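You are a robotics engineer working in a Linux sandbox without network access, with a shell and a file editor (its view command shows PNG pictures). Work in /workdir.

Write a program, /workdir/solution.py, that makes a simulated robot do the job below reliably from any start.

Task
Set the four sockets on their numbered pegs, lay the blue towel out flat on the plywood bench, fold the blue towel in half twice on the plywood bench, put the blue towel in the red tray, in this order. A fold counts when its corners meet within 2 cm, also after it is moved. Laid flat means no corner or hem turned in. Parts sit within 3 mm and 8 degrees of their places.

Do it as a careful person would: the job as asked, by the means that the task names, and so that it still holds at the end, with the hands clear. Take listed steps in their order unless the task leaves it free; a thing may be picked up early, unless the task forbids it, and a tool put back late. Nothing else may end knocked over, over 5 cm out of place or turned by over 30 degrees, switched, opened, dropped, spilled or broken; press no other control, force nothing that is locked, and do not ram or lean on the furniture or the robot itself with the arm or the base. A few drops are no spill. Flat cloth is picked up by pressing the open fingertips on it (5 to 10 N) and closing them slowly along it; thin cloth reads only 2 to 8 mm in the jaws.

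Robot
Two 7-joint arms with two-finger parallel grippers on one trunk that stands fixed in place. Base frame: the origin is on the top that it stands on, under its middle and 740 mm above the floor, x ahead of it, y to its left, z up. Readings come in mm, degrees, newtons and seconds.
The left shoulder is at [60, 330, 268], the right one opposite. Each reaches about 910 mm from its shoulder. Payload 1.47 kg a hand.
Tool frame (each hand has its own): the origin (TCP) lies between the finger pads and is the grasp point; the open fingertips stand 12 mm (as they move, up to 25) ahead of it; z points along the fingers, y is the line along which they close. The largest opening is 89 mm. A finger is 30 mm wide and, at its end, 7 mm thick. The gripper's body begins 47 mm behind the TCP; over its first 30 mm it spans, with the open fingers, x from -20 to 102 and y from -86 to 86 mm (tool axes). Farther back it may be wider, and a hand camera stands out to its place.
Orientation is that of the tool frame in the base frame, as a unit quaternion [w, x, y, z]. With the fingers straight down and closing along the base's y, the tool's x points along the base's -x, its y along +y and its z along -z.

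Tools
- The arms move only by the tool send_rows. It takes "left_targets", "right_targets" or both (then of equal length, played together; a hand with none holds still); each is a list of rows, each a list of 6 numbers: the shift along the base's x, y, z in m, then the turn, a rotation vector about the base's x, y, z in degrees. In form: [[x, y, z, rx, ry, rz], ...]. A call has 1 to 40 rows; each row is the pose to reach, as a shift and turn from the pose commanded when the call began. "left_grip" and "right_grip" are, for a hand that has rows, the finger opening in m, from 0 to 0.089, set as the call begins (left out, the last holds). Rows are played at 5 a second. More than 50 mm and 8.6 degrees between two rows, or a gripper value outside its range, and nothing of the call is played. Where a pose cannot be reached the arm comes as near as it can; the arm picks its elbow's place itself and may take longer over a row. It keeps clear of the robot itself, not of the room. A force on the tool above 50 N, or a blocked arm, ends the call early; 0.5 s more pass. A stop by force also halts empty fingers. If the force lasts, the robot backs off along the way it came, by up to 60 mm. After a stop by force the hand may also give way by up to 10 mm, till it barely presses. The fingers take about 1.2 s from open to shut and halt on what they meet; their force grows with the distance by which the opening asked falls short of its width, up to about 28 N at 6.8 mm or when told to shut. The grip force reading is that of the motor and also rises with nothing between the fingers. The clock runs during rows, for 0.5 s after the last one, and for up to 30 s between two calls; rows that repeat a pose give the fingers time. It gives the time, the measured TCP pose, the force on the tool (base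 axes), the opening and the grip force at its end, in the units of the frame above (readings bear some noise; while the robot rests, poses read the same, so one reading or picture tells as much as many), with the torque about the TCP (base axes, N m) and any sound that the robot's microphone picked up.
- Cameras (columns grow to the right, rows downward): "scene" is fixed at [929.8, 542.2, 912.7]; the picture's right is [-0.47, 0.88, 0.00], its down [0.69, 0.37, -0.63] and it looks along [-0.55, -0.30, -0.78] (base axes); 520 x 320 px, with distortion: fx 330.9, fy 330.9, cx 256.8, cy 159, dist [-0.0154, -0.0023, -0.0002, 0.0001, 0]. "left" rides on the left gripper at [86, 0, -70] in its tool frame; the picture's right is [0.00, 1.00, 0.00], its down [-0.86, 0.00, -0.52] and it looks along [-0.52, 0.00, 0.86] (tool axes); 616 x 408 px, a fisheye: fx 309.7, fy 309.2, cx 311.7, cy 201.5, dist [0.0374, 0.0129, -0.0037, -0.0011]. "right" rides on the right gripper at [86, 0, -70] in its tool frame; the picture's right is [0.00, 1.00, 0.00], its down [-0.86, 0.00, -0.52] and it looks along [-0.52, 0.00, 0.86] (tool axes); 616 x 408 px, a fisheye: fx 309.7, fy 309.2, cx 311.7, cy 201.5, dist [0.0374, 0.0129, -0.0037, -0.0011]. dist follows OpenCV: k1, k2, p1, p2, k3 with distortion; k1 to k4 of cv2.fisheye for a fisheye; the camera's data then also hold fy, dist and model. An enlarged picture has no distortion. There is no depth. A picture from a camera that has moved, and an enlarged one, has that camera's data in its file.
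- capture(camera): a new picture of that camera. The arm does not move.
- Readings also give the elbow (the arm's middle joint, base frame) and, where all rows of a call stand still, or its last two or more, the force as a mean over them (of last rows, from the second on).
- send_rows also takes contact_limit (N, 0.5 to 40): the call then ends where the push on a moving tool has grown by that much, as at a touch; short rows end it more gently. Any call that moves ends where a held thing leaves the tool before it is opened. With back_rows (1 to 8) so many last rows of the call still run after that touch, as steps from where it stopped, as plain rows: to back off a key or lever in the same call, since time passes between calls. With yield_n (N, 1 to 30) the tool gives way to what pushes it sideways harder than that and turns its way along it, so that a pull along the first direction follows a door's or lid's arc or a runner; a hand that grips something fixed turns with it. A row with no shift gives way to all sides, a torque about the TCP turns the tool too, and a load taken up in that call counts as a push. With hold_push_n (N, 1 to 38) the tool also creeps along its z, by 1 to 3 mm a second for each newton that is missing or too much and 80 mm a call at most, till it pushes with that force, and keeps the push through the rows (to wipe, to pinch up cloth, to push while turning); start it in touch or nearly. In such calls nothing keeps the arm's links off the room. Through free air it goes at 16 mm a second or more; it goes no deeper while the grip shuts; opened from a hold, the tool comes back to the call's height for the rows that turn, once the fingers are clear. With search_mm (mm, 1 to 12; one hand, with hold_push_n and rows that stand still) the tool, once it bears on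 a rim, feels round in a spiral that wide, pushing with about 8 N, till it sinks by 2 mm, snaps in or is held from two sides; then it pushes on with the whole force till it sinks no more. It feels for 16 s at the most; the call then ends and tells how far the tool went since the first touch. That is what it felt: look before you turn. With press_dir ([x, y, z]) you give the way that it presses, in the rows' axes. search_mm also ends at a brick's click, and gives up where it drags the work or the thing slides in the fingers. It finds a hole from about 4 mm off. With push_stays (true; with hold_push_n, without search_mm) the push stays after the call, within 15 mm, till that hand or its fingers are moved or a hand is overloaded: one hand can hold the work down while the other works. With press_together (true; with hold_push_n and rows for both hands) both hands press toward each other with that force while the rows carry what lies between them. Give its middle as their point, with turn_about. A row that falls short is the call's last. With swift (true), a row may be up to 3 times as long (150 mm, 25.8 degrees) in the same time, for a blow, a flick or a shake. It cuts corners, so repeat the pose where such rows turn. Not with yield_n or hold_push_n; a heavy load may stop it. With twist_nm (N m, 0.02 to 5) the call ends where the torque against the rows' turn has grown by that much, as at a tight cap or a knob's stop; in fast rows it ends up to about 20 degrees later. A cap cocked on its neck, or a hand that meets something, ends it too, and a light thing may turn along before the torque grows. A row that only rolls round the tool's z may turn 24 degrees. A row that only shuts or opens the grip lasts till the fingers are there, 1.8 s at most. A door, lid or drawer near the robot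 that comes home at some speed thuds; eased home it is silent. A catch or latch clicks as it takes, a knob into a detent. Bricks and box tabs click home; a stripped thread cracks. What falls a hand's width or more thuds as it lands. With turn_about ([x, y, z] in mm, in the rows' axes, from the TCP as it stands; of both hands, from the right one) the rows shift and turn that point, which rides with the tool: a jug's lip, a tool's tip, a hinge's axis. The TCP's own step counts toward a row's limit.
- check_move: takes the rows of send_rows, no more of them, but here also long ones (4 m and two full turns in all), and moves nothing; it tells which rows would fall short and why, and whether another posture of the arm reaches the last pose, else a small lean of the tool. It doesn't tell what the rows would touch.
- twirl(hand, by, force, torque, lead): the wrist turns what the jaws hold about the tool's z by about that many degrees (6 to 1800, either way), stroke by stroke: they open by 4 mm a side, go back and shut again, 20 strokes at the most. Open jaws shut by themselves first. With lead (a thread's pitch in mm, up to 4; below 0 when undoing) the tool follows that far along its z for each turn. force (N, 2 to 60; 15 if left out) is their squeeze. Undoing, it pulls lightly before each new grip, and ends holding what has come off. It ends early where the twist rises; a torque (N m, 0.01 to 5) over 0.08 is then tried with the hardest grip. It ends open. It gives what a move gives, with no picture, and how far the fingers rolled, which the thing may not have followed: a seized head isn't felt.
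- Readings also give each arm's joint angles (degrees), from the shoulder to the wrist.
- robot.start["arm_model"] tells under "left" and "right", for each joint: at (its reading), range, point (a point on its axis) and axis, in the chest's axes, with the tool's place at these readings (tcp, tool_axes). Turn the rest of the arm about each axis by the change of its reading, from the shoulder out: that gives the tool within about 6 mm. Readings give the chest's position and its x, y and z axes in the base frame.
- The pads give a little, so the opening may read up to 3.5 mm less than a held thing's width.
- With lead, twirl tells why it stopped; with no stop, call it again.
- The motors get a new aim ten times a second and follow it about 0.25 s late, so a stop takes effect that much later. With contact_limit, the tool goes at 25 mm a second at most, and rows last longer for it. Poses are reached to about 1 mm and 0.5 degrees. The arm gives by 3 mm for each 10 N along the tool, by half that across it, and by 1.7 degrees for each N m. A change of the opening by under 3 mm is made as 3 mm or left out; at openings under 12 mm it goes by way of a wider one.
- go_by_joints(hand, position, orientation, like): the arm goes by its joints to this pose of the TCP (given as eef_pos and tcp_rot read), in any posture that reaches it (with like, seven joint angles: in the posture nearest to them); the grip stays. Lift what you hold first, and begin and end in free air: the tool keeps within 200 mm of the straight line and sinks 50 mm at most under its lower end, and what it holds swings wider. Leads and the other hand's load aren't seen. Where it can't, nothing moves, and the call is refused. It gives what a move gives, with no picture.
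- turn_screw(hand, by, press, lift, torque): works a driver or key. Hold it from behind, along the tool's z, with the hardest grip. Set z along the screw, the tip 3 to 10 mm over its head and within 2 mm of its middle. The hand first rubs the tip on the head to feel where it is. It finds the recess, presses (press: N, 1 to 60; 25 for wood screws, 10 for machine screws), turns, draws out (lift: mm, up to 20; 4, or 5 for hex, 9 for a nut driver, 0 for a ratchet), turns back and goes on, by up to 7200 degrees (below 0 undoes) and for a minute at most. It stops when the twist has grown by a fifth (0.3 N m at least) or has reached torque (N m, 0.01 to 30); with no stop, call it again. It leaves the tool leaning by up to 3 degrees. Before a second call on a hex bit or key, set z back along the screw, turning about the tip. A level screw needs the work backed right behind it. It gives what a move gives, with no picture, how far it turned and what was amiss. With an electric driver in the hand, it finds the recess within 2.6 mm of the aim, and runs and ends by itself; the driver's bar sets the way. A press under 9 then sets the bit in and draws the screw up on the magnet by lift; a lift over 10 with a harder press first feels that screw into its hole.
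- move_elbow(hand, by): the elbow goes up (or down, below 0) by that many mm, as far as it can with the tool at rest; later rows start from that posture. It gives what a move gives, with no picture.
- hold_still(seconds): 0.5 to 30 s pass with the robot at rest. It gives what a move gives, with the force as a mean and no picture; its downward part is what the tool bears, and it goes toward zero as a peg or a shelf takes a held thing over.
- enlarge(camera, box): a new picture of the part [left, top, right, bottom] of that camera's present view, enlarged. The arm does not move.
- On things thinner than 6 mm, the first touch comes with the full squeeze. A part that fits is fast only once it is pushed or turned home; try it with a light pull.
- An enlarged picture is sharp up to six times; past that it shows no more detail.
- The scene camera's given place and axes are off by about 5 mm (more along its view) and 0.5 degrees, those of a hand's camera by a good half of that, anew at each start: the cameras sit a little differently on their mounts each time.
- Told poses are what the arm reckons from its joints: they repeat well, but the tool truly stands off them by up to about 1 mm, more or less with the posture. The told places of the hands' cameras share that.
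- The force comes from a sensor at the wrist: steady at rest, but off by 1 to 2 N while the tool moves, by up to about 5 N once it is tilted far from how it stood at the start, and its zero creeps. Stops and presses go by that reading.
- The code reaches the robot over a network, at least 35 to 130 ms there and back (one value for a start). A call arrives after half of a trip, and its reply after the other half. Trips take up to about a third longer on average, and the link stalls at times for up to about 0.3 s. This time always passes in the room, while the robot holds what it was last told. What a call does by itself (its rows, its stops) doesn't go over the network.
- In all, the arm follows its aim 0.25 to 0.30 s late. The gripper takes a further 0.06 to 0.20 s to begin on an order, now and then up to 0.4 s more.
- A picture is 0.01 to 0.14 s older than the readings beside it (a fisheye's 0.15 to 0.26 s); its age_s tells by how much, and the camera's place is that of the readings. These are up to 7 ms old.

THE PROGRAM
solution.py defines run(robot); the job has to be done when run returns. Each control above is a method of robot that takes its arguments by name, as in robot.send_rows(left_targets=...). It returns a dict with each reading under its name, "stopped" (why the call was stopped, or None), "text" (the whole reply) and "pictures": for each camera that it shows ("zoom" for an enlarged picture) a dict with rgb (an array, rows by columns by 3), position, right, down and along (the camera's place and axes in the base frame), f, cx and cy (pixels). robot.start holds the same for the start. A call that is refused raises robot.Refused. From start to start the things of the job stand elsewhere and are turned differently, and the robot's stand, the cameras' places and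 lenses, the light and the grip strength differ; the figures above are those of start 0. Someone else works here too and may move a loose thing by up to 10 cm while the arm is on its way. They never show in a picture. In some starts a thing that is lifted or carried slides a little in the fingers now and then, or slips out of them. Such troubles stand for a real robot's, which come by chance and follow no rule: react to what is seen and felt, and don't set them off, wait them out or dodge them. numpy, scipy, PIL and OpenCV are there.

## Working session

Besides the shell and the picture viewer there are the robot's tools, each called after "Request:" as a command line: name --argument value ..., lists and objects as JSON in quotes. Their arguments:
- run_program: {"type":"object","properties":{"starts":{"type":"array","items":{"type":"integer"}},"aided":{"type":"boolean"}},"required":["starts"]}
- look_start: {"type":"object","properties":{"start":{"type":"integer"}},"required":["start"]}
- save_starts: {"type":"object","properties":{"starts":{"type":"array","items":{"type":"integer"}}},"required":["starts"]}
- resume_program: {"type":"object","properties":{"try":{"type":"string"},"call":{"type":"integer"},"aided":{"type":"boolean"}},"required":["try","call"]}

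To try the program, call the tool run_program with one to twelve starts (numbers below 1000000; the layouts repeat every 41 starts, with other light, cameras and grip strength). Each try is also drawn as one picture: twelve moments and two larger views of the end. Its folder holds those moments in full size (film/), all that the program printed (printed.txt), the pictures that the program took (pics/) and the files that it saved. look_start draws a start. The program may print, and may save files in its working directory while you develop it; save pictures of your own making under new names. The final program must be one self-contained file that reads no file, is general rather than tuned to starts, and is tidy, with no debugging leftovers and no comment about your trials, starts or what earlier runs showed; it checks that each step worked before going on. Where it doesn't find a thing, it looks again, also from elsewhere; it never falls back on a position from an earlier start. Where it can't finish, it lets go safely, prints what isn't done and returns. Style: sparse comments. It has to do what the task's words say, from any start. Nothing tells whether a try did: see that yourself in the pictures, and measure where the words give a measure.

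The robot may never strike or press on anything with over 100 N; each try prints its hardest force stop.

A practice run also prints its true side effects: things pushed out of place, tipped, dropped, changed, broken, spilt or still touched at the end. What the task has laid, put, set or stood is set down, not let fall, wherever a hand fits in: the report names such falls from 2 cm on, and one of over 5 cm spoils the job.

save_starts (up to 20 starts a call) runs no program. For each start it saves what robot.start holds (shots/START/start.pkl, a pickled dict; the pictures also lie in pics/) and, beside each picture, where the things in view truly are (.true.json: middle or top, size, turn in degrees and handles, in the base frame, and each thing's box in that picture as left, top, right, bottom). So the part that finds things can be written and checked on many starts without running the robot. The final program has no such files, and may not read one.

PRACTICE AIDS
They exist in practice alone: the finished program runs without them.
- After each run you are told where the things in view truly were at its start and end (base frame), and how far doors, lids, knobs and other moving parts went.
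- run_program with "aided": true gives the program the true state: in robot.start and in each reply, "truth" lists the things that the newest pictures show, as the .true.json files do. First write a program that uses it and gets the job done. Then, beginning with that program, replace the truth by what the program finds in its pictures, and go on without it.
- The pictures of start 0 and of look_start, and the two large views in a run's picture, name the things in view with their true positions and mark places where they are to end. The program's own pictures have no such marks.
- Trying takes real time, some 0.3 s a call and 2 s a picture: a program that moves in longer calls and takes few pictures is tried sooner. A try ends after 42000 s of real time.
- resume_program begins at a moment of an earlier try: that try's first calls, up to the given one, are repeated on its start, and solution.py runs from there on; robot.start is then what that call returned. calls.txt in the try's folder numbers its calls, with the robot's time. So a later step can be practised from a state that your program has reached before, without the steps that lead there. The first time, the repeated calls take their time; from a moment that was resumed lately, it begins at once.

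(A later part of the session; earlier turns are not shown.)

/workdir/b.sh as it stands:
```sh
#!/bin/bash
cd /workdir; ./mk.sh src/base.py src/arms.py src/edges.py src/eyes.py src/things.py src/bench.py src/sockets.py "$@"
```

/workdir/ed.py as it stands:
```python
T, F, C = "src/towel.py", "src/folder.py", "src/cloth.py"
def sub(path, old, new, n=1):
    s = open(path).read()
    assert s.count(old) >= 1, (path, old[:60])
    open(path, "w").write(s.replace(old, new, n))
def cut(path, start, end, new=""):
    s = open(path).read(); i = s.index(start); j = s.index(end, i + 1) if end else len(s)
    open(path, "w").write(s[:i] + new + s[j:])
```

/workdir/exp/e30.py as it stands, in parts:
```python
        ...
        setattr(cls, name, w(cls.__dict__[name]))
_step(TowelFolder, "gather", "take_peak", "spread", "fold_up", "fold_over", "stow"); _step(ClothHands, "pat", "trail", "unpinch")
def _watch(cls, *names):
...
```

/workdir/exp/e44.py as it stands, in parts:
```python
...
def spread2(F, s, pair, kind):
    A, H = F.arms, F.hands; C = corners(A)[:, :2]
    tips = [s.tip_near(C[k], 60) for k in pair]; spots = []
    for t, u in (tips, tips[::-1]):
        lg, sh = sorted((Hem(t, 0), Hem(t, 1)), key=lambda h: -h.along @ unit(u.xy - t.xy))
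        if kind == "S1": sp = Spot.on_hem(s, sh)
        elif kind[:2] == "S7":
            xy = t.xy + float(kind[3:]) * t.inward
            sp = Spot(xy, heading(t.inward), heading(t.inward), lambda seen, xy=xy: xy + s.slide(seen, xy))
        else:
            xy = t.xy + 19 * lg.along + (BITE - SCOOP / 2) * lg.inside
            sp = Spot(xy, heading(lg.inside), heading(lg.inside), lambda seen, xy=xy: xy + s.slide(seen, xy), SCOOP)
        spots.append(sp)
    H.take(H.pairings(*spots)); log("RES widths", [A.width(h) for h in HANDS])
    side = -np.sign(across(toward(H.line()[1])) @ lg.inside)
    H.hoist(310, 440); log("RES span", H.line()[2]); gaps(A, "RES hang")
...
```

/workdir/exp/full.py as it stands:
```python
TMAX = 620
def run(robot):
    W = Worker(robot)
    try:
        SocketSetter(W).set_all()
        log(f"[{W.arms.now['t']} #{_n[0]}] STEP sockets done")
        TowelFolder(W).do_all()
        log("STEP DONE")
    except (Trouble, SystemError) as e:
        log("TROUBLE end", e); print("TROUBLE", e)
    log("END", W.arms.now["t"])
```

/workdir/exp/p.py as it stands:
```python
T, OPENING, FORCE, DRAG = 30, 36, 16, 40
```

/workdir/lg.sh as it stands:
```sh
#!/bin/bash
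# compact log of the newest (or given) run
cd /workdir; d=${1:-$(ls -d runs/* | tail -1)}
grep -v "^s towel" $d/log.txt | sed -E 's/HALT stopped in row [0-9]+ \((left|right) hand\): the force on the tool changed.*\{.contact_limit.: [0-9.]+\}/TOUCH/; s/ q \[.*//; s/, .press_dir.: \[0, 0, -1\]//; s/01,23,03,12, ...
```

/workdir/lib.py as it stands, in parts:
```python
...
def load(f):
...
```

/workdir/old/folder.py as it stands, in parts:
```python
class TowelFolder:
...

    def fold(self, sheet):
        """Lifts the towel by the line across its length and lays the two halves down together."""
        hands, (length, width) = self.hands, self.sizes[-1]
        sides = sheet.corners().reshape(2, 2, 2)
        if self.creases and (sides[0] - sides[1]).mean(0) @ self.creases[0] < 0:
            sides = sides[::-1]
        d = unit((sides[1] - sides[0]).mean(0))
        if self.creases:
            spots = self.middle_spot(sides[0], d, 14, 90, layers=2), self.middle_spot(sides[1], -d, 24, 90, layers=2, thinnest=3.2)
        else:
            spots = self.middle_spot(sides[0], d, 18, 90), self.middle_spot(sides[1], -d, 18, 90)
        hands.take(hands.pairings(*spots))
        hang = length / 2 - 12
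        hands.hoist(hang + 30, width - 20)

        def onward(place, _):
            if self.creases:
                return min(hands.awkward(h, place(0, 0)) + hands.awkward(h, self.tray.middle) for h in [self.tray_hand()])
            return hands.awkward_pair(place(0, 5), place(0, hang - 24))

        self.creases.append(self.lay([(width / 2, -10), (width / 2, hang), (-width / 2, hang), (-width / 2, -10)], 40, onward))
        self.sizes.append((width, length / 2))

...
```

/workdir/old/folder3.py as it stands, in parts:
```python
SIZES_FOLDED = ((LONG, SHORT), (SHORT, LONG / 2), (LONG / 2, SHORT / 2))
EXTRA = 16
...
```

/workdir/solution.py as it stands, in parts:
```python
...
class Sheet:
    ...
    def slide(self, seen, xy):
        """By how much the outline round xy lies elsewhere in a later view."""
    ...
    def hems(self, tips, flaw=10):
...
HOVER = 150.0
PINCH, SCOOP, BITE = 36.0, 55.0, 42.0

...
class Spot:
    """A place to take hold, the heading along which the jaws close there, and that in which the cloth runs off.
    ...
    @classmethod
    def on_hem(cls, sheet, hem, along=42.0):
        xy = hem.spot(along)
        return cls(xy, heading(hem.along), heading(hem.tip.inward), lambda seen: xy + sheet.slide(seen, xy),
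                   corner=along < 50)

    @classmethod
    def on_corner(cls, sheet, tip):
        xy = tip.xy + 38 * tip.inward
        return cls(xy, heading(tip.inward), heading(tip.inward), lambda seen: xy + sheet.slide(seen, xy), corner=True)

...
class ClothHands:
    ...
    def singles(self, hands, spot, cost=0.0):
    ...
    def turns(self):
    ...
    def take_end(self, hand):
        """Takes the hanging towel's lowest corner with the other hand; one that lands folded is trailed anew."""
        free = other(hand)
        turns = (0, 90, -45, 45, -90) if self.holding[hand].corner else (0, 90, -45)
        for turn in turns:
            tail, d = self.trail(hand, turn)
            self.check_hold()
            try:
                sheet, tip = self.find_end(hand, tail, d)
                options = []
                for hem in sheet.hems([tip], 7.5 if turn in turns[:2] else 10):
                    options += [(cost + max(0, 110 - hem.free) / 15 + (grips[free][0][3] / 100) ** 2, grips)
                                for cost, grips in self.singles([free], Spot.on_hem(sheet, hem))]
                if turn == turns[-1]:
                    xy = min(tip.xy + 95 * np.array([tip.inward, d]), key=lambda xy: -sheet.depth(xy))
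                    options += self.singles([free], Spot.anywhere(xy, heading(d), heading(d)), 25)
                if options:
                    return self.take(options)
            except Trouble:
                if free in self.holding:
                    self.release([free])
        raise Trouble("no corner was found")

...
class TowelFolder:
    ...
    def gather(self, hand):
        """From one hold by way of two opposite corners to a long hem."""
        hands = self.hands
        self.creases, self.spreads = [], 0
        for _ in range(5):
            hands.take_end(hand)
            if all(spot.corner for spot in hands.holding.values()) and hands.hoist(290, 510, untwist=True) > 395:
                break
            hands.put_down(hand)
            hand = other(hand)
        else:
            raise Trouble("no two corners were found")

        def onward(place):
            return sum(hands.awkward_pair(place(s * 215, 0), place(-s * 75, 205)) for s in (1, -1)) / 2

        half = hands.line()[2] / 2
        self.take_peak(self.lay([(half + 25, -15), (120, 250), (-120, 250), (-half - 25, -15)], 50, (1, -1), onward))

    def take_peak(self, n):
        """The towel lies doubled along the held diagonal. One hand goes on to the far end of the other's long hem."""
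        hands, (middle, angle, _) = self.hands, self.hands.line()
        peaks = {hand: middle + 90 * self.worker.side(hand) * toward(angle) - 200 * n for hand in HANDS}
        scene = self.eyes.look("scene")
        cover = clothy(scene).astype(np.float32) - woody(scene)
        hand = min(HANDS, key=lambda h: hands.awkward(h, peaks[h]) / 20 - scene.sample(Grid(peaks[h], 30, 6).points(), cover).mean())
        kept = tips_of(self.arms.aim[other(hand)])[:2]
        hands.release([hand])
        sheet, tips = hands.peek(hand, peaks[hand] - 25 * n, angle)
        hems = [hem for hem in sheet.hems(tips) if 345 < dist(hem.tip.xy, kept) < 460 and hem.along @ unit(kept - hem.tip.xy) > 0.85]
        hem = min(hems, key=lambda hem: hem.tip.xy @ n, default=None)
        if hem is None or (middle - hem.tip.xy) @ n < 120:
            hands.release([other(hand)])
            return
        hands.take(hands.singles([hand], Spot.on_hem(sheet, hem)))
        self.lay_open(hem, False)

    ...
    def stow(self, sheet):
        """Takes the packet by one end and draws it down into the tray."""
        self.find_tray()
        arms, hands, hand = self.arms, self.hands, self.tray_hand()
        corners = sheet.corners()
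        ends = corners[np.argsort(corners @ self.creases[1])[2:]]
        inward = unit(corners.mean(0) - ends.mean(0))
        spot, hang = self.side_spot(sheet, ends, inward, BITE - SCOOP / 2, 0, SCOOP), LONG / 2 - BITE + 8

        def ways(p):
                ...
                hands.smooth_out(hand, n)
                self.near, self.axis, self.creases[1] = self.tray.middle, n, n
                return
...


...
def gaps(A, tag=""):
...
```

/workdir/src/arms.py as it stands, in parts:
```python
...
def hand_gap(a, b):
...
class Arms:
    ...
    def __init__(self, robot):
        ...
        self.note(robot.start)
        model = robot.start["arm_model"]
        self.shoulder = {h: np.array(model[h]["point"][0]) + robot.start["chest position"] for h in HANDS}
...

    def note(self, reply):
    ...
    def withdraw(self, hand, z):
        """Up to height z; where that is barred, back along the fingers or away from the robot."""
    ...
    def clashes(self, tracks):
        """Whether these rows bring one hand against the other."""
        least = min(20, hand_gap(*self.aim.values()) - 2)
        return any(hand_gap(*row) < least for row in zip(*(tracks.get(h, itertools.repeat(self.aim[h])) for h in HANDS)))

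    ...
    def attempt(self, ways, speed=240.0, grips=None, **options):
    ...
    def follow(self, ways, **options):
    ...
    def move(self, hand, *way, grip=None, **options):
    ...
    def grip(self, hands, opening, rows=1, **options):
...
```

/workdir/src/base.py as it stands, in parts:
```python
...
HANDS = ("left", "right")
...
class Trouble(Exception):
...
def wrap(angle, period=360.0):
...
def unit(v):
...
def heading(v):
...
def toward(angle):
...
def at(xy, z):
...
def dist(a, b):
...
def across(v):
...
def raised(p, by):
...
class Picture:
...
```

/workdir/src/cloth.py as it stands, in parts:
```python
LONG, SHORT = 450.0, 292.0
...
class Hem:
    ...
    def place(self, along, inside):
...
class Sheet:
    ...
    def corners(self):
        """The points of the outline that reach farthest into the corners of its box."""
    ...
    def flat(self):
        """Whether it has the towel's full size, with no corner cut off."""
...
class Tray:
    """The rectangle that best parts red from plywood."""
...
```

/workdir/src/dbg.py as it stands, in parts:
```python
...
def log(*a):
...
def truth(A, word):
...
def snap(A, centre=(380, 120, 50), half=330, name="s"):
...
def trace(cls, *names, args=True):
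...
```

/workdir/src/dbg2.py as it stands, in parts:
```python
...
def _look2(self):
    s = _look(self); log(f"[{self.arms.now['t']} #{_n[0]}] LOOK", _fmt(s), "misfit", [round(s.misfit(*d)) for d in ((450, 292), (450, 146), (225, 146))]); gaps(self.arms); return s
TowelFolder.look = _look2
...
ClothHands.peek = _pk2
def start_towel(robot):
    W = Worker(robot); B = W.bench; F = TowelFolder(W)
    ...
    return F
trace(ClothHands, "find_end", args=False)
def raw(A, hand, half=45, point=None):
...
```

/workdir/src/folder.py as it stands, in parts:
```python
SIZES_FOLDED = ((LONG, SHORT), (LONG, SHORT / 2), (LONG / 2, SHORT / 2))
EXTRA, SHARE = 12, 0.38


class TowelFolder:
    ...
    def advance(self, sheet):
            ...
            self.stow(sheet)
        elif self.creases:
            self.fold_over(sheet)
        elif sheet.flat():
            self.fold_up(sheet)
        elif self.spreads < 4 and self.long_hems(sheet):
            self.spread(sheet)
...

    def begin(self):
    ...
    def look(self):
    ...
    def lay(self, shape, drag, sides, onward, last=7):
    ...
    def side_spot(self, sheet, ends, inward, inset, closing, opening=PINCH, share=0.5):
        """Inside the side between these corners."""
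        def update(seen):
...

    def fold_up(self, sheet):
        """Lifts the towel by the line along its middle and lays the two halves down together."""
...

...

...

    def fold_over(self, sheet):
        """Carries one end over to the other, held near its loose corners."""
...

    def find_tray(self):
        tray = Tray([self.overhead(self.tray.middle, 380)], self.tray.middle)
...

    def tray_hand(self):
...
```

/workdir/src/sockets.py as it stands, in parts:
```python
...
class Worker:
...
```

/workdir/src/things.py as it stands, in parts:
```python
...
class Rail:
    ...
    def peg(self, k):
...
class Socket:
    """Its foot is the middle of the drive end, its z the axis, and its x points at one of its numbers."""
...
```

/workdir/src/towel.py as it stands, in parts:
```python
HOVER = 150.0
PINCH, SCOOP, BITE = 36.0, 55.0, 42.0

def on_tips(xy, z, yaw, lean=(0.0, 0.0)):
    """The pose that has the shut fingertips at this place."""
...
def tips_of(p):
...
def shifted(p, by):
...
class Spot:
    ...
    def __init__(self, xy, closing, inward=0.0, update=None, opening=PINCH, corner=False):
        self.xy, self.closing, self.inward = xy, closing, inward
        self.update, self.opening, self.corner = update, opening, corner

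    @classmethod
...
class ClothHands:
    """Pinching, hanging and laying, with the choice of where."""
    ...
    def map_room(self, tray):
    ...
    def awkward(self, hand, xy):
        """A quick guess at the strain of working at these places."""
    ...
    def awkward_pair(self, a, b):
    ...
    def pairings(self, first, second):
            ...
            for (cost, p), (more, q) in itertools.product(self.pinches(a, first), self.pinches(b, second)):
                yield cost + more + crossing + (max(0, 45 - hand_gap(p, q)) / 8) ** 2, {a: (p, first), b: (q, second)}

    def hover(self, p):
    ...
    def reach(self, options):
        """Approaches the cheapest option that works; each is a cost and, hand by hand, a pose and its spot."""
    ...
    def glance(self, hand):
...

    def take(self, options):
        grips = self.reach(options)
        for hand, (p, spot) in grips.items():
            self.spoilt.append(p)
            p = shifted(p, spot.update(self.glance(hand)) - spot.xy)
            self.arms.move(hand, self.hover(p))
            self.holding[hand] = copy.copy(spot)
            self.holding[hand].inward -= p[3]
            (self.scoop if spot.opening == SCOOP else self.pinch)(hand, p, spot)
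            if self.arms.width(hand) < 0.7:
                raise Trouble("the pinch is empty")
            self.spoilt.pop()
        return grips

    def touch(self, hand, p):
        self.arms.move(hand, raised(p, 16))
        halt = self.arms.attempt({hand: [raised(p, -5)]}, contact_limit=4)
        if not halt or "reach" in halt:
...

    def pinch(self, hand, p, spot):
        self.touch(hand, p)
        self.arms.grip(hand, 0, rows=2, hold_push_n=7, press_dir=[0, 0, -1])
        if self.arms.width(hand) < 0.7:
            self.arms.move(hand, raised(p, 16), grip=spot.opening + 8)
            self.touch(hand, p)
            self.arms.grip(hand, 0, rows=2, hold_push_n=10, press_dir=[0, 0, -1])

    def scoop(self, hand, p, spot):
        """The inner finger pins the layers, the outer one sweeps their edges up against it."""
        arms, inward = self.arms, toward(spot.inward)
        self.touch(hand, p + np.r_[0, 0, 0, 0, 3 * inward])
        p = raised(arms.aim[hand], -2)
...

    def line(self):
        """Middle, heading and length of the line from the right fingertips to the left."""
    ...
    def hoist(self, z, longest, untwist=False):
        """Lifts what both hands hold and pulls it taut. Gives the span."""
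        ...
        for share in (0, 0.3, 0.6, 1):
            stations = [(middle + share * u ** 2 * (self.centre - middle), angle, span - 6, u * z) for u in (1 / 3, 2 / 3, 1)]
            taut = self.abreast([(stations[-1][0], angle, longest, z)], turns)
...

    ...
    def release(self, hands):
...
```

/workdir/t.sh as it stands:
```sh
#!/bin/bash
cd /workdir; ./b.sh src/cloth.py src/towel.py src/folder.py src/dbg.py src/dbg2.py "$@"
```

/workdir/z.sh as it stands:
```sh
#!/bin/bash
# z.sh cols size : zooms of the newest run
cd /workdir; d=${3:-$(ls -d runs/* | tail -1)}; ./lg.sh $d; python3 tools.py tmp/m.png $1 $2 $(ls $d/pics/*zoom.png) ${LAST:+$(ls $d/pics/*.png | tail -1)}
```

View /workdir/tmp/m.png

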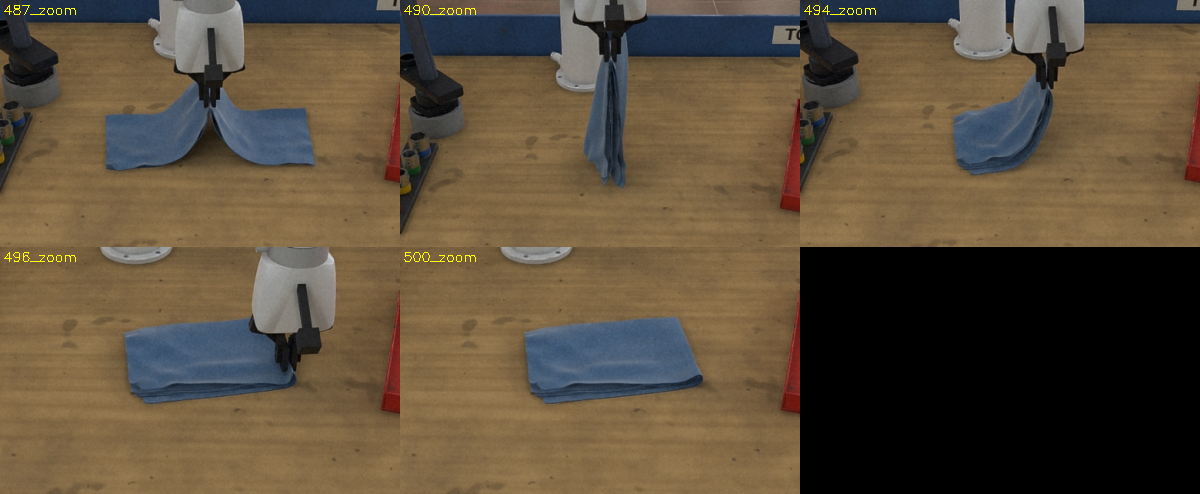

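```bash
cd /workdir && awk '$2>=615 && $2<=617' runs/072_start1/calls.txt; python3 - <<'EOF'
from ed import *
sub(F, "(LONG, SHORT / 2), (LONG / 2, SHORT / 2))", "(SHORT, LONG / 2), (LONG / 2, SHORT / 2))")
sub(F, "\nEXTRA, SHARE = 12, 0.38", "")
cut(F, "    def fold_up(", "    def find_tray(", '''    def fold(self, sheet):
        """Lifts the towel by the line across its middle and lays the two halves down together."""
        hands, sides = self.hands, sheet.corners().reshape(2, 2, 2)
        length, width = SIZES_FOLDED[len(self.creases)]
        d = unit((sides[1] - sides[0]).mean(0))
        spots = self.side_spot(sheet, sides[0], d, 18, 90), self.side_spot(sheet, sides[1], -d, 18, 90)
        for spot in spots:
            spot.layers = 1 + len(self.creases)
        hands.take(hands.pairings(*spots))
        hang, half = length / 2 - 12, width / 2
        hands.hoist(hang + 35, width - 20)

        def onward(place):
            if self.creases:
                return np.minimum(*(hands.awkward(self.tray_hand(), place(s * half, hang / 2)) for s in (1, -1)))
            return hands.awkward_pair(place(0, 5), place(0, 200)) + hands.awkward(self.tray_hand(), place(0, 20)) / 2

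        self.creases.append(self.lay([(half, -10), (half, hang), (-half, hang), (-half, -10)], 40, (1, -1), onward, 4 + 4 * spot.layers))
        hands.release(HANDS)

''')
sub(F, '''        elif self.creases:
            self.fold_over(sheet)
        elif sheet.flat():
            self.fold_up(sheet)
''', '''        elif self.creases or sheet.flat():
            self.fold(sheet)
''')
sub(T, "self.update, self.opening, self.corner = update, opening, corner", "self.update, self.opening, self.corner = update, opening, corner\n        self.layers = 1")
cut(T, "    def pinch(self", "    def scoop(", '''    def pinch(self, hand, p, spot):
        """Under a firmer press the lower of two layers comes up too."""
        arms, (press, least) = self.arms, ((7, 0.7), (16, 3.8))[spot.layers - 1]
        for more in (0, 1):
            arms.move(hand, raised(p, 16), grip=spot.opening + 8 * more)
            self.touch(hand, p)
            for opening, rows in ((spot.opening + 8 * more, 5), (0, 2))[2 - spot.layers:]:
                arms.grip(hand, opening, rows=rows, hold_push_n=press * (1 + 0.4 * more), press_dir=[0, 0, -1])
            if arms.width(hand) > least:
                break

''')
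sub("exp/e30.py", '"fold_up", "fold_over"', '"fold"')
sub("src/dbg2.py", "(450, 146), (225, 146)", "(292, 225), (225, 146)")
EOF
cat > exp/e48.py <<'EOF'
def stack(A, tag):
    if not truth(A, "towel"): A.note(A.robot.capture(camera="scene"))
    C = corners(A); o = C[np.argmin(C[:, 2]), :2]; e = toward(Hs[0].line()[1]) if not E else E[0]; n = across(e); E[:] = [e]
    log("RES", tag, np.c_[(C[:, :2] - o) @ n, (C[:, :2] - o) @ e, C[:, 2]].round().astype(int).tolist(), "max", round(spatial.distance.pdist(C).max()), "2d", round(spatial.distance.pdist(C[:, :2]).max()))
E = []; Hs = []
_ho = ClothHands.hoist
def _ho2(self, *a, **k):
    r = _ho(self, *a, **k); A = self.arms; Hs[:] = [self]; snap(A, (*self.line()[0], 100), 200); E.clear(); stack(A, "hang"); log("RES", r, [A.width(h) for h in HANDS]); return r
ClothHands.hoist = _ho2
_re = ClothHands.release
def _re2(self, hands):
    A = self.arms; snap(A, (*self.line()[0], 10), 200); E.clear(); stack(A, "laid"); _re(self, hands)
ClothHands.release = _re2
def run(robot):
    F = start_towel(robot); A = F.arms; F.creases = [toward(220)] * N
    for k in range(2 - N):
        F.fold(F.look())
    s = F.look(); snap(A, (*s.middle, 10), 170); stack(A, "end")
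EOF
echo "N = 1" > exp/p.py; ./t.sh exp/e30.py exp/e48.py exp/p.py
```

```text
422 615.3 s send_rows
423 616.3 s hold_still
424 616.4 s capture
425 616.5 s enlarge
426 616.6 s check_move
```

Request:
resume_program --try "072_start1" --call 424 --aided true

```text
start 1: the program crashed; ended at 680 s after 40 calls; force stops 0; side effects: shop towel is still touched; picture: runs/079_start1/film.png
truly, at the start (base frame, mm): thirteen millimetre socket middle [214.0, 53.0, 19.0], turned 105.0 degrees; seventeen millimetre socket middle [307.0, 3.0, 19.0], turned -24.0 degrees; nineteen millimetre socket middle [269.0, -128.0, 19.0], turned 45.0 degrees; twenty-four millimetre socket middle [165.0, 97.0, 19.0], turned -89.0 degrees; blue towel middle [378.0, 228.0, 15.0], its own corners [[322.0, 214.0, 1.0], [474.0, 193.0, 1.0], [456.0, 256.0, 13.0], [237.0, 257.0, 1.0]], 25% lying open; plywood bench top [318.0, 247.0, 0.0], turned 45.0 degrees; red tray top [630.0, 457.0, 4.0], turned 27.0 degrees; red tray middle [630.0, 457.0, 15.0], turned 27.0 degrees
truly, at the end (base frame, mm): thirteen millimetre socket middle [188.0, -191.0, 31.0], turned 135.0 degrees; seventeen millimetre socket middle [151.0, -154.0, 31.0], turned -45.0 degrees; nineteen millimetre socket middle [115.0, -117.0, 31.0], turned 45.0 degrees; twenty-four millimetre socket middle [78.0, -80.0, 31.0], turned -45.0 degrees; blue towel middle [292.0, -23.0, 4.0], its own corners [[266.0, 150.0, 5.0], [271.0, 151.0, 7.0], [464.0, -71.0, 1.0], [443.0, -65.0, 1.0]], 45% lying open; plywood bench top [318.0, 247.0, 0.0], turned 45.0 degrees; red tray top [630.0, 457.0, 4.0], turned 27.0 degrees
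Traceback (most recent call last):
  File "solution.py", line 2317, in run
    F.fold(F.look())
    ~~~~~~^^^^^^^^^^
  File "solution.py", line 2276, in g
    return f(self, *a, **k)
  File "solution.py", line 2069, in fold
    hands.take(hands.pairings(*spots))
    ~~~~~~~~~~^^^^^^^^^^^^^^^^^^^^^^^^
  File "solution.py", line 2287, in g
    return f(self, *a, **k)
  File "solution.py", line 2178, in g
    r = f(*a, **k)
  File "solution.py", line 1618, in take
    p = shifted(p, spot.update(self.glance(hand)) - spot.xy)
                   ~~~~~~~~~~~^^^^^^^^^^^^^^^^^^^
  File "solution.py", line 2055, in update
    a, b = (seen.tip_near(xy, 16).xy for xy in tips)
    ^^^^
  File "solution.py", line 2055, in <genexpr>
    a, b = (seen.tip_near(xy, 16).xy for xy in tips)
            ~~~~~~~~~~~~~^^^^^^^^
  File "solution.py", line 1364, in tip_near
    raise Trouble("the towel does not lie as expected")
<run_path>.Trouble: the towel does not lie as expected
```

```bash
cd /workdir && rm -f tmp/m.png; G="RES|TROUBLE|LOOK| T |: 0\}|imposs" TAIL=40 W=220 ./z.sh 3 400; tail -3 runs/079*/printed.txt
```

```text
[647.3 #9] LOOK Sheet(area 49.8 box 297x229 hid 0 ([ 312. -190.] a97 f6) ([476. -56.] a91 f4) ([291. 167.] a90 f5) ([120. 22.] a88 f2)) misfit [98, 10, 52]
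 T [[283, 165, 5], [290, 167, 7], [481, -58, 1], [458, -56, 1]] 0.5 16.0 [8, 23, 282, 295, 298, 279]
 {'right': 0} {'hold_push_n': 16.0} r t 667.5 [228.5 -75.9 26.7] [40. 0. 1.] F [-3. -5.4 29. ] w 2.9 7.7
 {'right': 0} {'hold_push_n': 22.4} r t 678.4 [227.7 -78.6 26.7] [40. 0. 0.] F [ 1.6 3.3 13.9] w 4.0 2.8
[679.5 #11] TROUBLE in take: the towel does not lie as expected
[679.5 #11] TROUBLE in fold: the towel does not lie as expected
  File "solution.py", line 1364, in tip_near
    raise Trouble("the towel does not lie as expected")
<run_path>.Trouble: the towel does not lie as expectedls: cannot access 'runs/079_start1/pics/*zoom.png': No such file or directory
Traceback (most recent call last):
  File "/workdir/tools.py", line 17, in <module>
    mont(sys.argv[4:],out,cols,size,[os.path.basename(f)[:-4] for f in sys.argv[4:]])
    ~~~~^^^^^^^^^^^^^^^^^^^^^^^^^^^^^^^^^^^^^^^^^^^^^^^^^^^^^^^^^^^^^^^^^^^^^^^^^^^^^
  File "/workdir/tools.py", line 6, in mont
    H=max(i.shape[0] for i in ims); W=max(i.shape[1] for i in ims)
ValueError: max() iterable argument is empty
```

View /workdir/tmp/m.png

```text
The path /workdir/tmp/m.png does not exist. Please provide a valid path.
```

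```bash
cd /workdir && python3 - <<'EOF'
from ed import *
cut(T, "    def take(self", "    def touch(", '''    def take(self, options):
        """Both hands look before either touches, and they close together, so that neither pulls the other's place away."""
        grips, poses = self.reach(options), {}
        self.spoilt += [p for p, _ in grips.values()]
        for hand, (p, spot) in grips.items():
            poses[hand] = shifted(p, spot.update(self.glance(hand)) - spot.xy)
        self.arms.follow({hand: [self.hover(p), raised(p, 30)] for hand, p in poses.items()})
        for hand, (p, spot) in grips.items():
            self.holding[hand] = copy.copy(spot)
            self.holding[hand].inward -= p[3]
        self.scoop(hand, poses[hand], spot) if spot.opening == SCOOP else self.pinch(poses, spot.layers)
        if min(map(self.arms.width, grips)) < 0.7:
            raise Trouble("the pinch is empty")
        del self.spoilt[-len(grips):]
        return grips

''')
cut(T, "    def pinch(self", "    def scoop(", '''    def pinch(self, poses, layers):
        """Under a firmer press the lower of two layers comes up too."""
        arms, (press, least) = self.arms, ((7, 0.7), (PRESS2, 3.8))[layers - 1]
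        for opening in (PINCH, PINCH + 8):
            for hand, p in poses.items():
                arms.move(hand, raised(p, 16), grip=opening)
                self.touch(hand, p)
            for width, rows in ((opening, 5), (0, 2))[2 - layers:]:
                arms.grip(list(poses), width, rows=rows, hold_push_n=press, press_dir=[0, 0, -1])
            poses, press = {hand: p for hand, p in poses.items() if arms.width(hand) < least}, 1.4 * press
            if not poses:
                break

''')
sub(T, "HOVER = 150.0", "HOVER = 150.0\nPRESS2 = 16")
sub(T, '''        self.arms.move(hand, raised(p, 16))
        halt = self.arms.attempt({hand: [raised(p, -5)]}, contact_limit=4)''', '''        halt = self.arms.attempt({hand: [raised(p, -5)]}, contact_limit=4)''')
sub(T, "        self.touch(hand, p + np.r_[0, 0, 0, 0, 3 * inward])", "        p = p + np.r_[0, 0, 0, 0, 3 * inward]\n        arms.move(hand, raised(p, 16))\n        self.touch(hand, p)")
sub(F, '''        spots = self.side_spot(sheet, sides[0], d, 18, 90), self.side_spot(sheet, sides[1], -d, 18, 90)
        for spot in spots:
            spot.layers = 1 + len(self.creases)
''', '''        spots = []
        for ends, inward in zip(sides, (d, -d)):
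            closed = self.creases and self.creases[0] @ inward < 0
            spots.append(self.side_spot(sheet, ends, inward, 11 if closed else 18 + 6 * len(self.creases), 90))
            spots[-1].layers = 1 + len(self.creases)
''')
sub(F, "4 + 4 * spot.layers))", "8 + 4 * len(self.creases)))")
cut("src/dbg2.py", "def start_towel(", 'trace(ClothHands, "find_end"', '''import os
def start_towel(robot):
    W = Worker(robot); B = W.bench; F = TowelFolder(W)
    for h in HANDS: W.arms.withdraw(h, 120)
    W.arms.note(robot.capture(camera="scene"))
    b = [t for t in W.arms.now["truth"] if "bench" in t["name"]][0]; e = toward(b["yaw"])
    cam = robot.capture(camera="scene")["pictures"]["scene"]["position"]
    name = "/workdir/tmp/state_%d_%d_%d.pkl" % tuple(cam)
    B.rail = Rail(np.array(b["top"][:2]) - 402 * e - 140 * across(e), b["yaw"] + 90)
    B.sockets = {k: Socket(k, at(B.rail.peg(k), 12)) for k in range(4)}
    if os.path.exists(name):
        bench, eyes, lens, tray = pickle.load(open(name, "rb"))
        B.__dict__.update(bench); W.eyes.error, W.eyes.wood = eyes; W.eyes.lens = {h: Picture(d) for h, d in lens.items()}
        F.tray = Tray.__new__(Tray); F.tray.__dict__.update(tray); F.hands.map_room(F.tray)
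        C = corners(W.arms)[:, :2]; F.near, F.axis = C.mean(0), toward(90)
        return F
    F.begin()
    pickle.dump(({k: v for k, v in B.__dict__.items() if isinstance(v, np.ndarray)}, (W.eyes.error, W.eyes.wood), {h: p.data for h, p in W.eyes.lens.items()}, F.tray.__dict__), open(name, "wb"))
    return F
''')
E = "exp/e48.py"
sub(E, "def run(robot):", '''_pi = ClothHands.pinch
def _pi2(self, poses, layers):
    A = self.arms; C = corners(A)[:, :2]
    if len(poses) == 2:
        e = unit(poses["left"][:2] - poses["right"][:2]); n = across(e); o = tips_of(poses["left"])[:2]
        log("RES aim", np.c_[(C - o) @ n, (C - o) @ e].round().astype(int).tolist(), "span", round(dist(poses["left"][:2], poses["right"][:2])), "jaws", [round(wrap(p[3] - heading(e), 180), 1) for p in poses.values()], [p[4:].round().tolist() for p in poses.values()])
    _pi(self, poses, layers)
ClothHands.pinch = _pi2
def run(robot):''')
sub(E, "        F.fold(F.look())", "        s = F.look(); snap(A, (*s.middle, 10), 200); F.fold(s)")
EOF
echo "N = 0" > exp/p.py; ./t.sh exp/e30.py exp/e48.py exp/p.py
```

```text
(no output)
```

Request:
resume_program --try "071_start1" --call 367 --aided true

```text
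start 1: the program crashed; ended at 633 s after 75 calls; force stops 0; side effects: shop towel is still touched; picture: runs/080_start1/film.png
truly, at the start (base frame, mm): thirteen millimetre socket middle [214.0, 53.0, 19.0], turned 105.0 degrees; seventeen millimetre socket middle [307.0, 3.0, 19.0], turned -24.0 degrees; nineteen millimetre socket middle [269.0, -128.0, 19.0], turned 45.0 degrees; twenty-four millimetre socket middle [165.0, 97.0, 19.0], turned -89.0 degrees; blue towel middle [378.0, 228.0, 15.0], its own corners [[322.0, 214.0, 1.0], [474.0, 193.0, 1.0], [456.0, 256.0, 13.0], [237.0, 257.0, 1.0]], 25% lying open; plywood bench top [318.0, 247.0, 0.0], turned 45.0 degrees; red tray top [630.0, 457.0, 4.0], turned 27.0 degrees; red tray middle [630.0, 457.0, 15.0], turned 27.0 degrees
truly, at the end (base frame, mm): thirteen millimetre socket middle [188.0, -191.0, 31.0], turned 135.0 degrees; seventeen millimetre socket middle [151.0, -154.0, 31.0], turned -45.0 degrees; nineteen millimetre socket middle [115.0, -117.0, 31.0], turned 45.0 degrees; twenty-four millimetre socket middle [78.0, -80.0, 31.0], turned -45.0 degrees; blue towel middle [300.0, 6.0, 4.0], its own corners [[297.0, 172.0, 4.0], [303.0, 175.0, 6.0], [467.0, -33.0, 1.0], [443.0, -32.0, 1.0]], 43% lying open; plywood bench top [318.0, 247.0, 0.0], turned 45.0 degrees; red tray top [630.0, 457.0, 4.0], turned 27.0 degrees
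Traceback (most recent call last):
  File "solution.py", line 2338, in run
    s = F.look(); snap(A, (*s.middle, 10), 200); F.fold(s)
                                                 ~~~~~~^^^
  File "solution.py", line 2289, in g
    return f(self, *a, **k)
  File "solution.py", line 2079, in fold
    hands.hoist(hang + 35, width - 20)
    ~~~~~~~~~~~^^^^^^^^^^^^^^^^^^^^^^^
  File "solution.py", line 2321, in _ho2
    r = _ho(self, *a, **k); A = self.arms; Hs[:] = [self]; snap(A, (*self.line()[0], 100), 200); E.clear(); stack(A, "hang"); log("RES", r, [A.width(h) for h in HANDS]); return r
  File "solution.py", line 2186, in g
    r = f(*a, **k)
  File "solution.py", line 1687, in hoist
    raise Trouble("the towel cannot be lifted there")
<run_path>.Trouble: the towel cannot be lifted there
```

```bash
cd /workdir && rm -f tmp/m.png; G="RES|TROUBLE|LOOK| T |: 0\}|imposs" TAIL=40 W=220 ./z.sh 4 330; tail -3 runs/080*/printed.txt; ls tmp/state*
```

```text
[558.4 #9] LOOK Sheet(area 99.6 box 455x295 hid 0 ([ 319. -153.] a93 f7) ([607. 183.] a88 f4) ([386. 366.] a96 f4) ([101. 25.] a91 f4)) misfit [9, 85, 133]
 T [[94, 22, 1], [383, 373, 2], [610, 185, 1], [317, -151, 9]] 1.0 9.0 [455, 446, 282, 295, 541, 528]
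RES aim [[229, 17], [-225, 20], [-226, -275], [219, -265]] span 256 jaws [np.float64(0.3), np.float64(0.3)] [[0.0, 0.0], [0.0, 0.0]]
 {'left': 0, 'right': 0} {'hold_push_n': 7} l t 574.8 [256.1 186.4 26.3] [-40. 0. 0.] F [0.7 1.8 8.2] w 2.5 27.9
 {'left': 0, 'right': 0} {'hold_push_n': 7} r t 574.8 [451.7 24.7 26.5] [-40. -0. 0.] F [-0.7 -1.2 8.3] w 2.5 27.4
RES hang [[-11, 293, 33], [-13, 292, 32], [0, 0, 30], [5, 11, 38]] max 293 2d 293
RES 261.9922983117365 [2.5, 2.5]
RES laid [[9, 299, 2], [-1, 295, 5], [0, 0, 1], [19, 17, 1]] max 299 2d 299
[604.9 #12] LOOK Sheet(area 51.2 box 302x229 hid 0 ([ 306. -181.] a87 f2) ([475. -37.] a90 f3) ([291. 188.] a92 f6) ([115. 51.] a87 f4)) misfit [87, 6, 56]
 T [[280, 185, 2], [290, 189, 5], [479, -37, 1], [454, -37, 1]] 0.51 15.0 [11, 25, 282, 295, 298, 279]
RES aim [[150, 20], [147, 30], [-148, 32], [-132, 13]] span 192 jaws [np.float64(-0.3), np.float64(-0.3)] [[0.0, 0.0], [-9.0, -8.0]]
 {'right': 0, 'left': 0} {'hold_push_n': 16} r t 626.2 [218.4 -60.6 26.5] [39. 1. 1.] F [ 0.5 1.1 14.2] w 3.6 28.2
 {'right': 0, 'left': 0} {'hold_push_n': 16} l t 626.2 [366.5 59.7 28.9] [39. -9. -8.] F [-2.2 2.1 14.9] w 4.0 9.3
 {'right': 0} {'hold_push_n': 22.4} r t 633.1 [216.4 -60.2 26.6] [39. 0. 0.] F [ 0.5 0. 22.5] w 3.6 28.0
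 impossible {'left': '[369.7 62. 193. 39.1 0. -0. ]', 'right': '[209.4 -65.8 193. 38.8 0. 0. ]'} every row is in reach
 impossible {'left': '[390.8 104.5 193. 39.1 0. -0. ]', 'right': '[230.5 -23.2 193. 38.8 0. 0. ]'} every row is in reach
 impossible {'left': '[412. 147.1 193. 39.1 0. -0. ]', 'right': '[251.7 19.3 193. 38.8 0. 0. ]'} every row is in reach
 impossible {'left': '[440.2 203.9 193. 39.1 0. -0. ]', 'right': '[279.8 76.1 193. 38.8 0. 0. ]'} every row is in reach
[633.1 #14] TROUBLE in fold: the towel cannot be lifted there
  File "solution.py", line 1687, in hoist
    raise Trouble("the towel cannot be lifted there")
<run_path>.Trouble: the towel cannot be lifted there
tmp/state_972_-472_673.pkl
```

View /workdir/tmp/m.png

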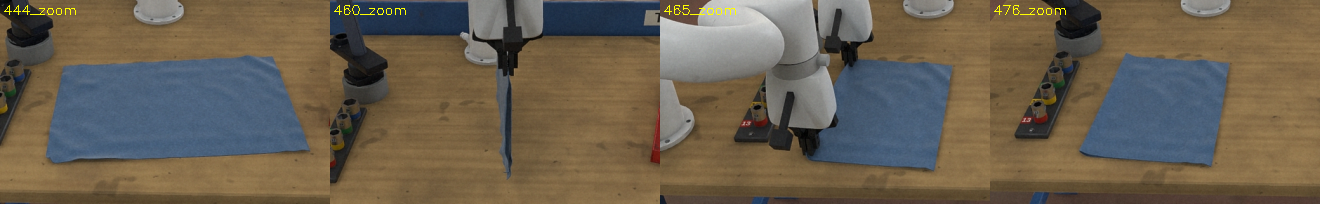

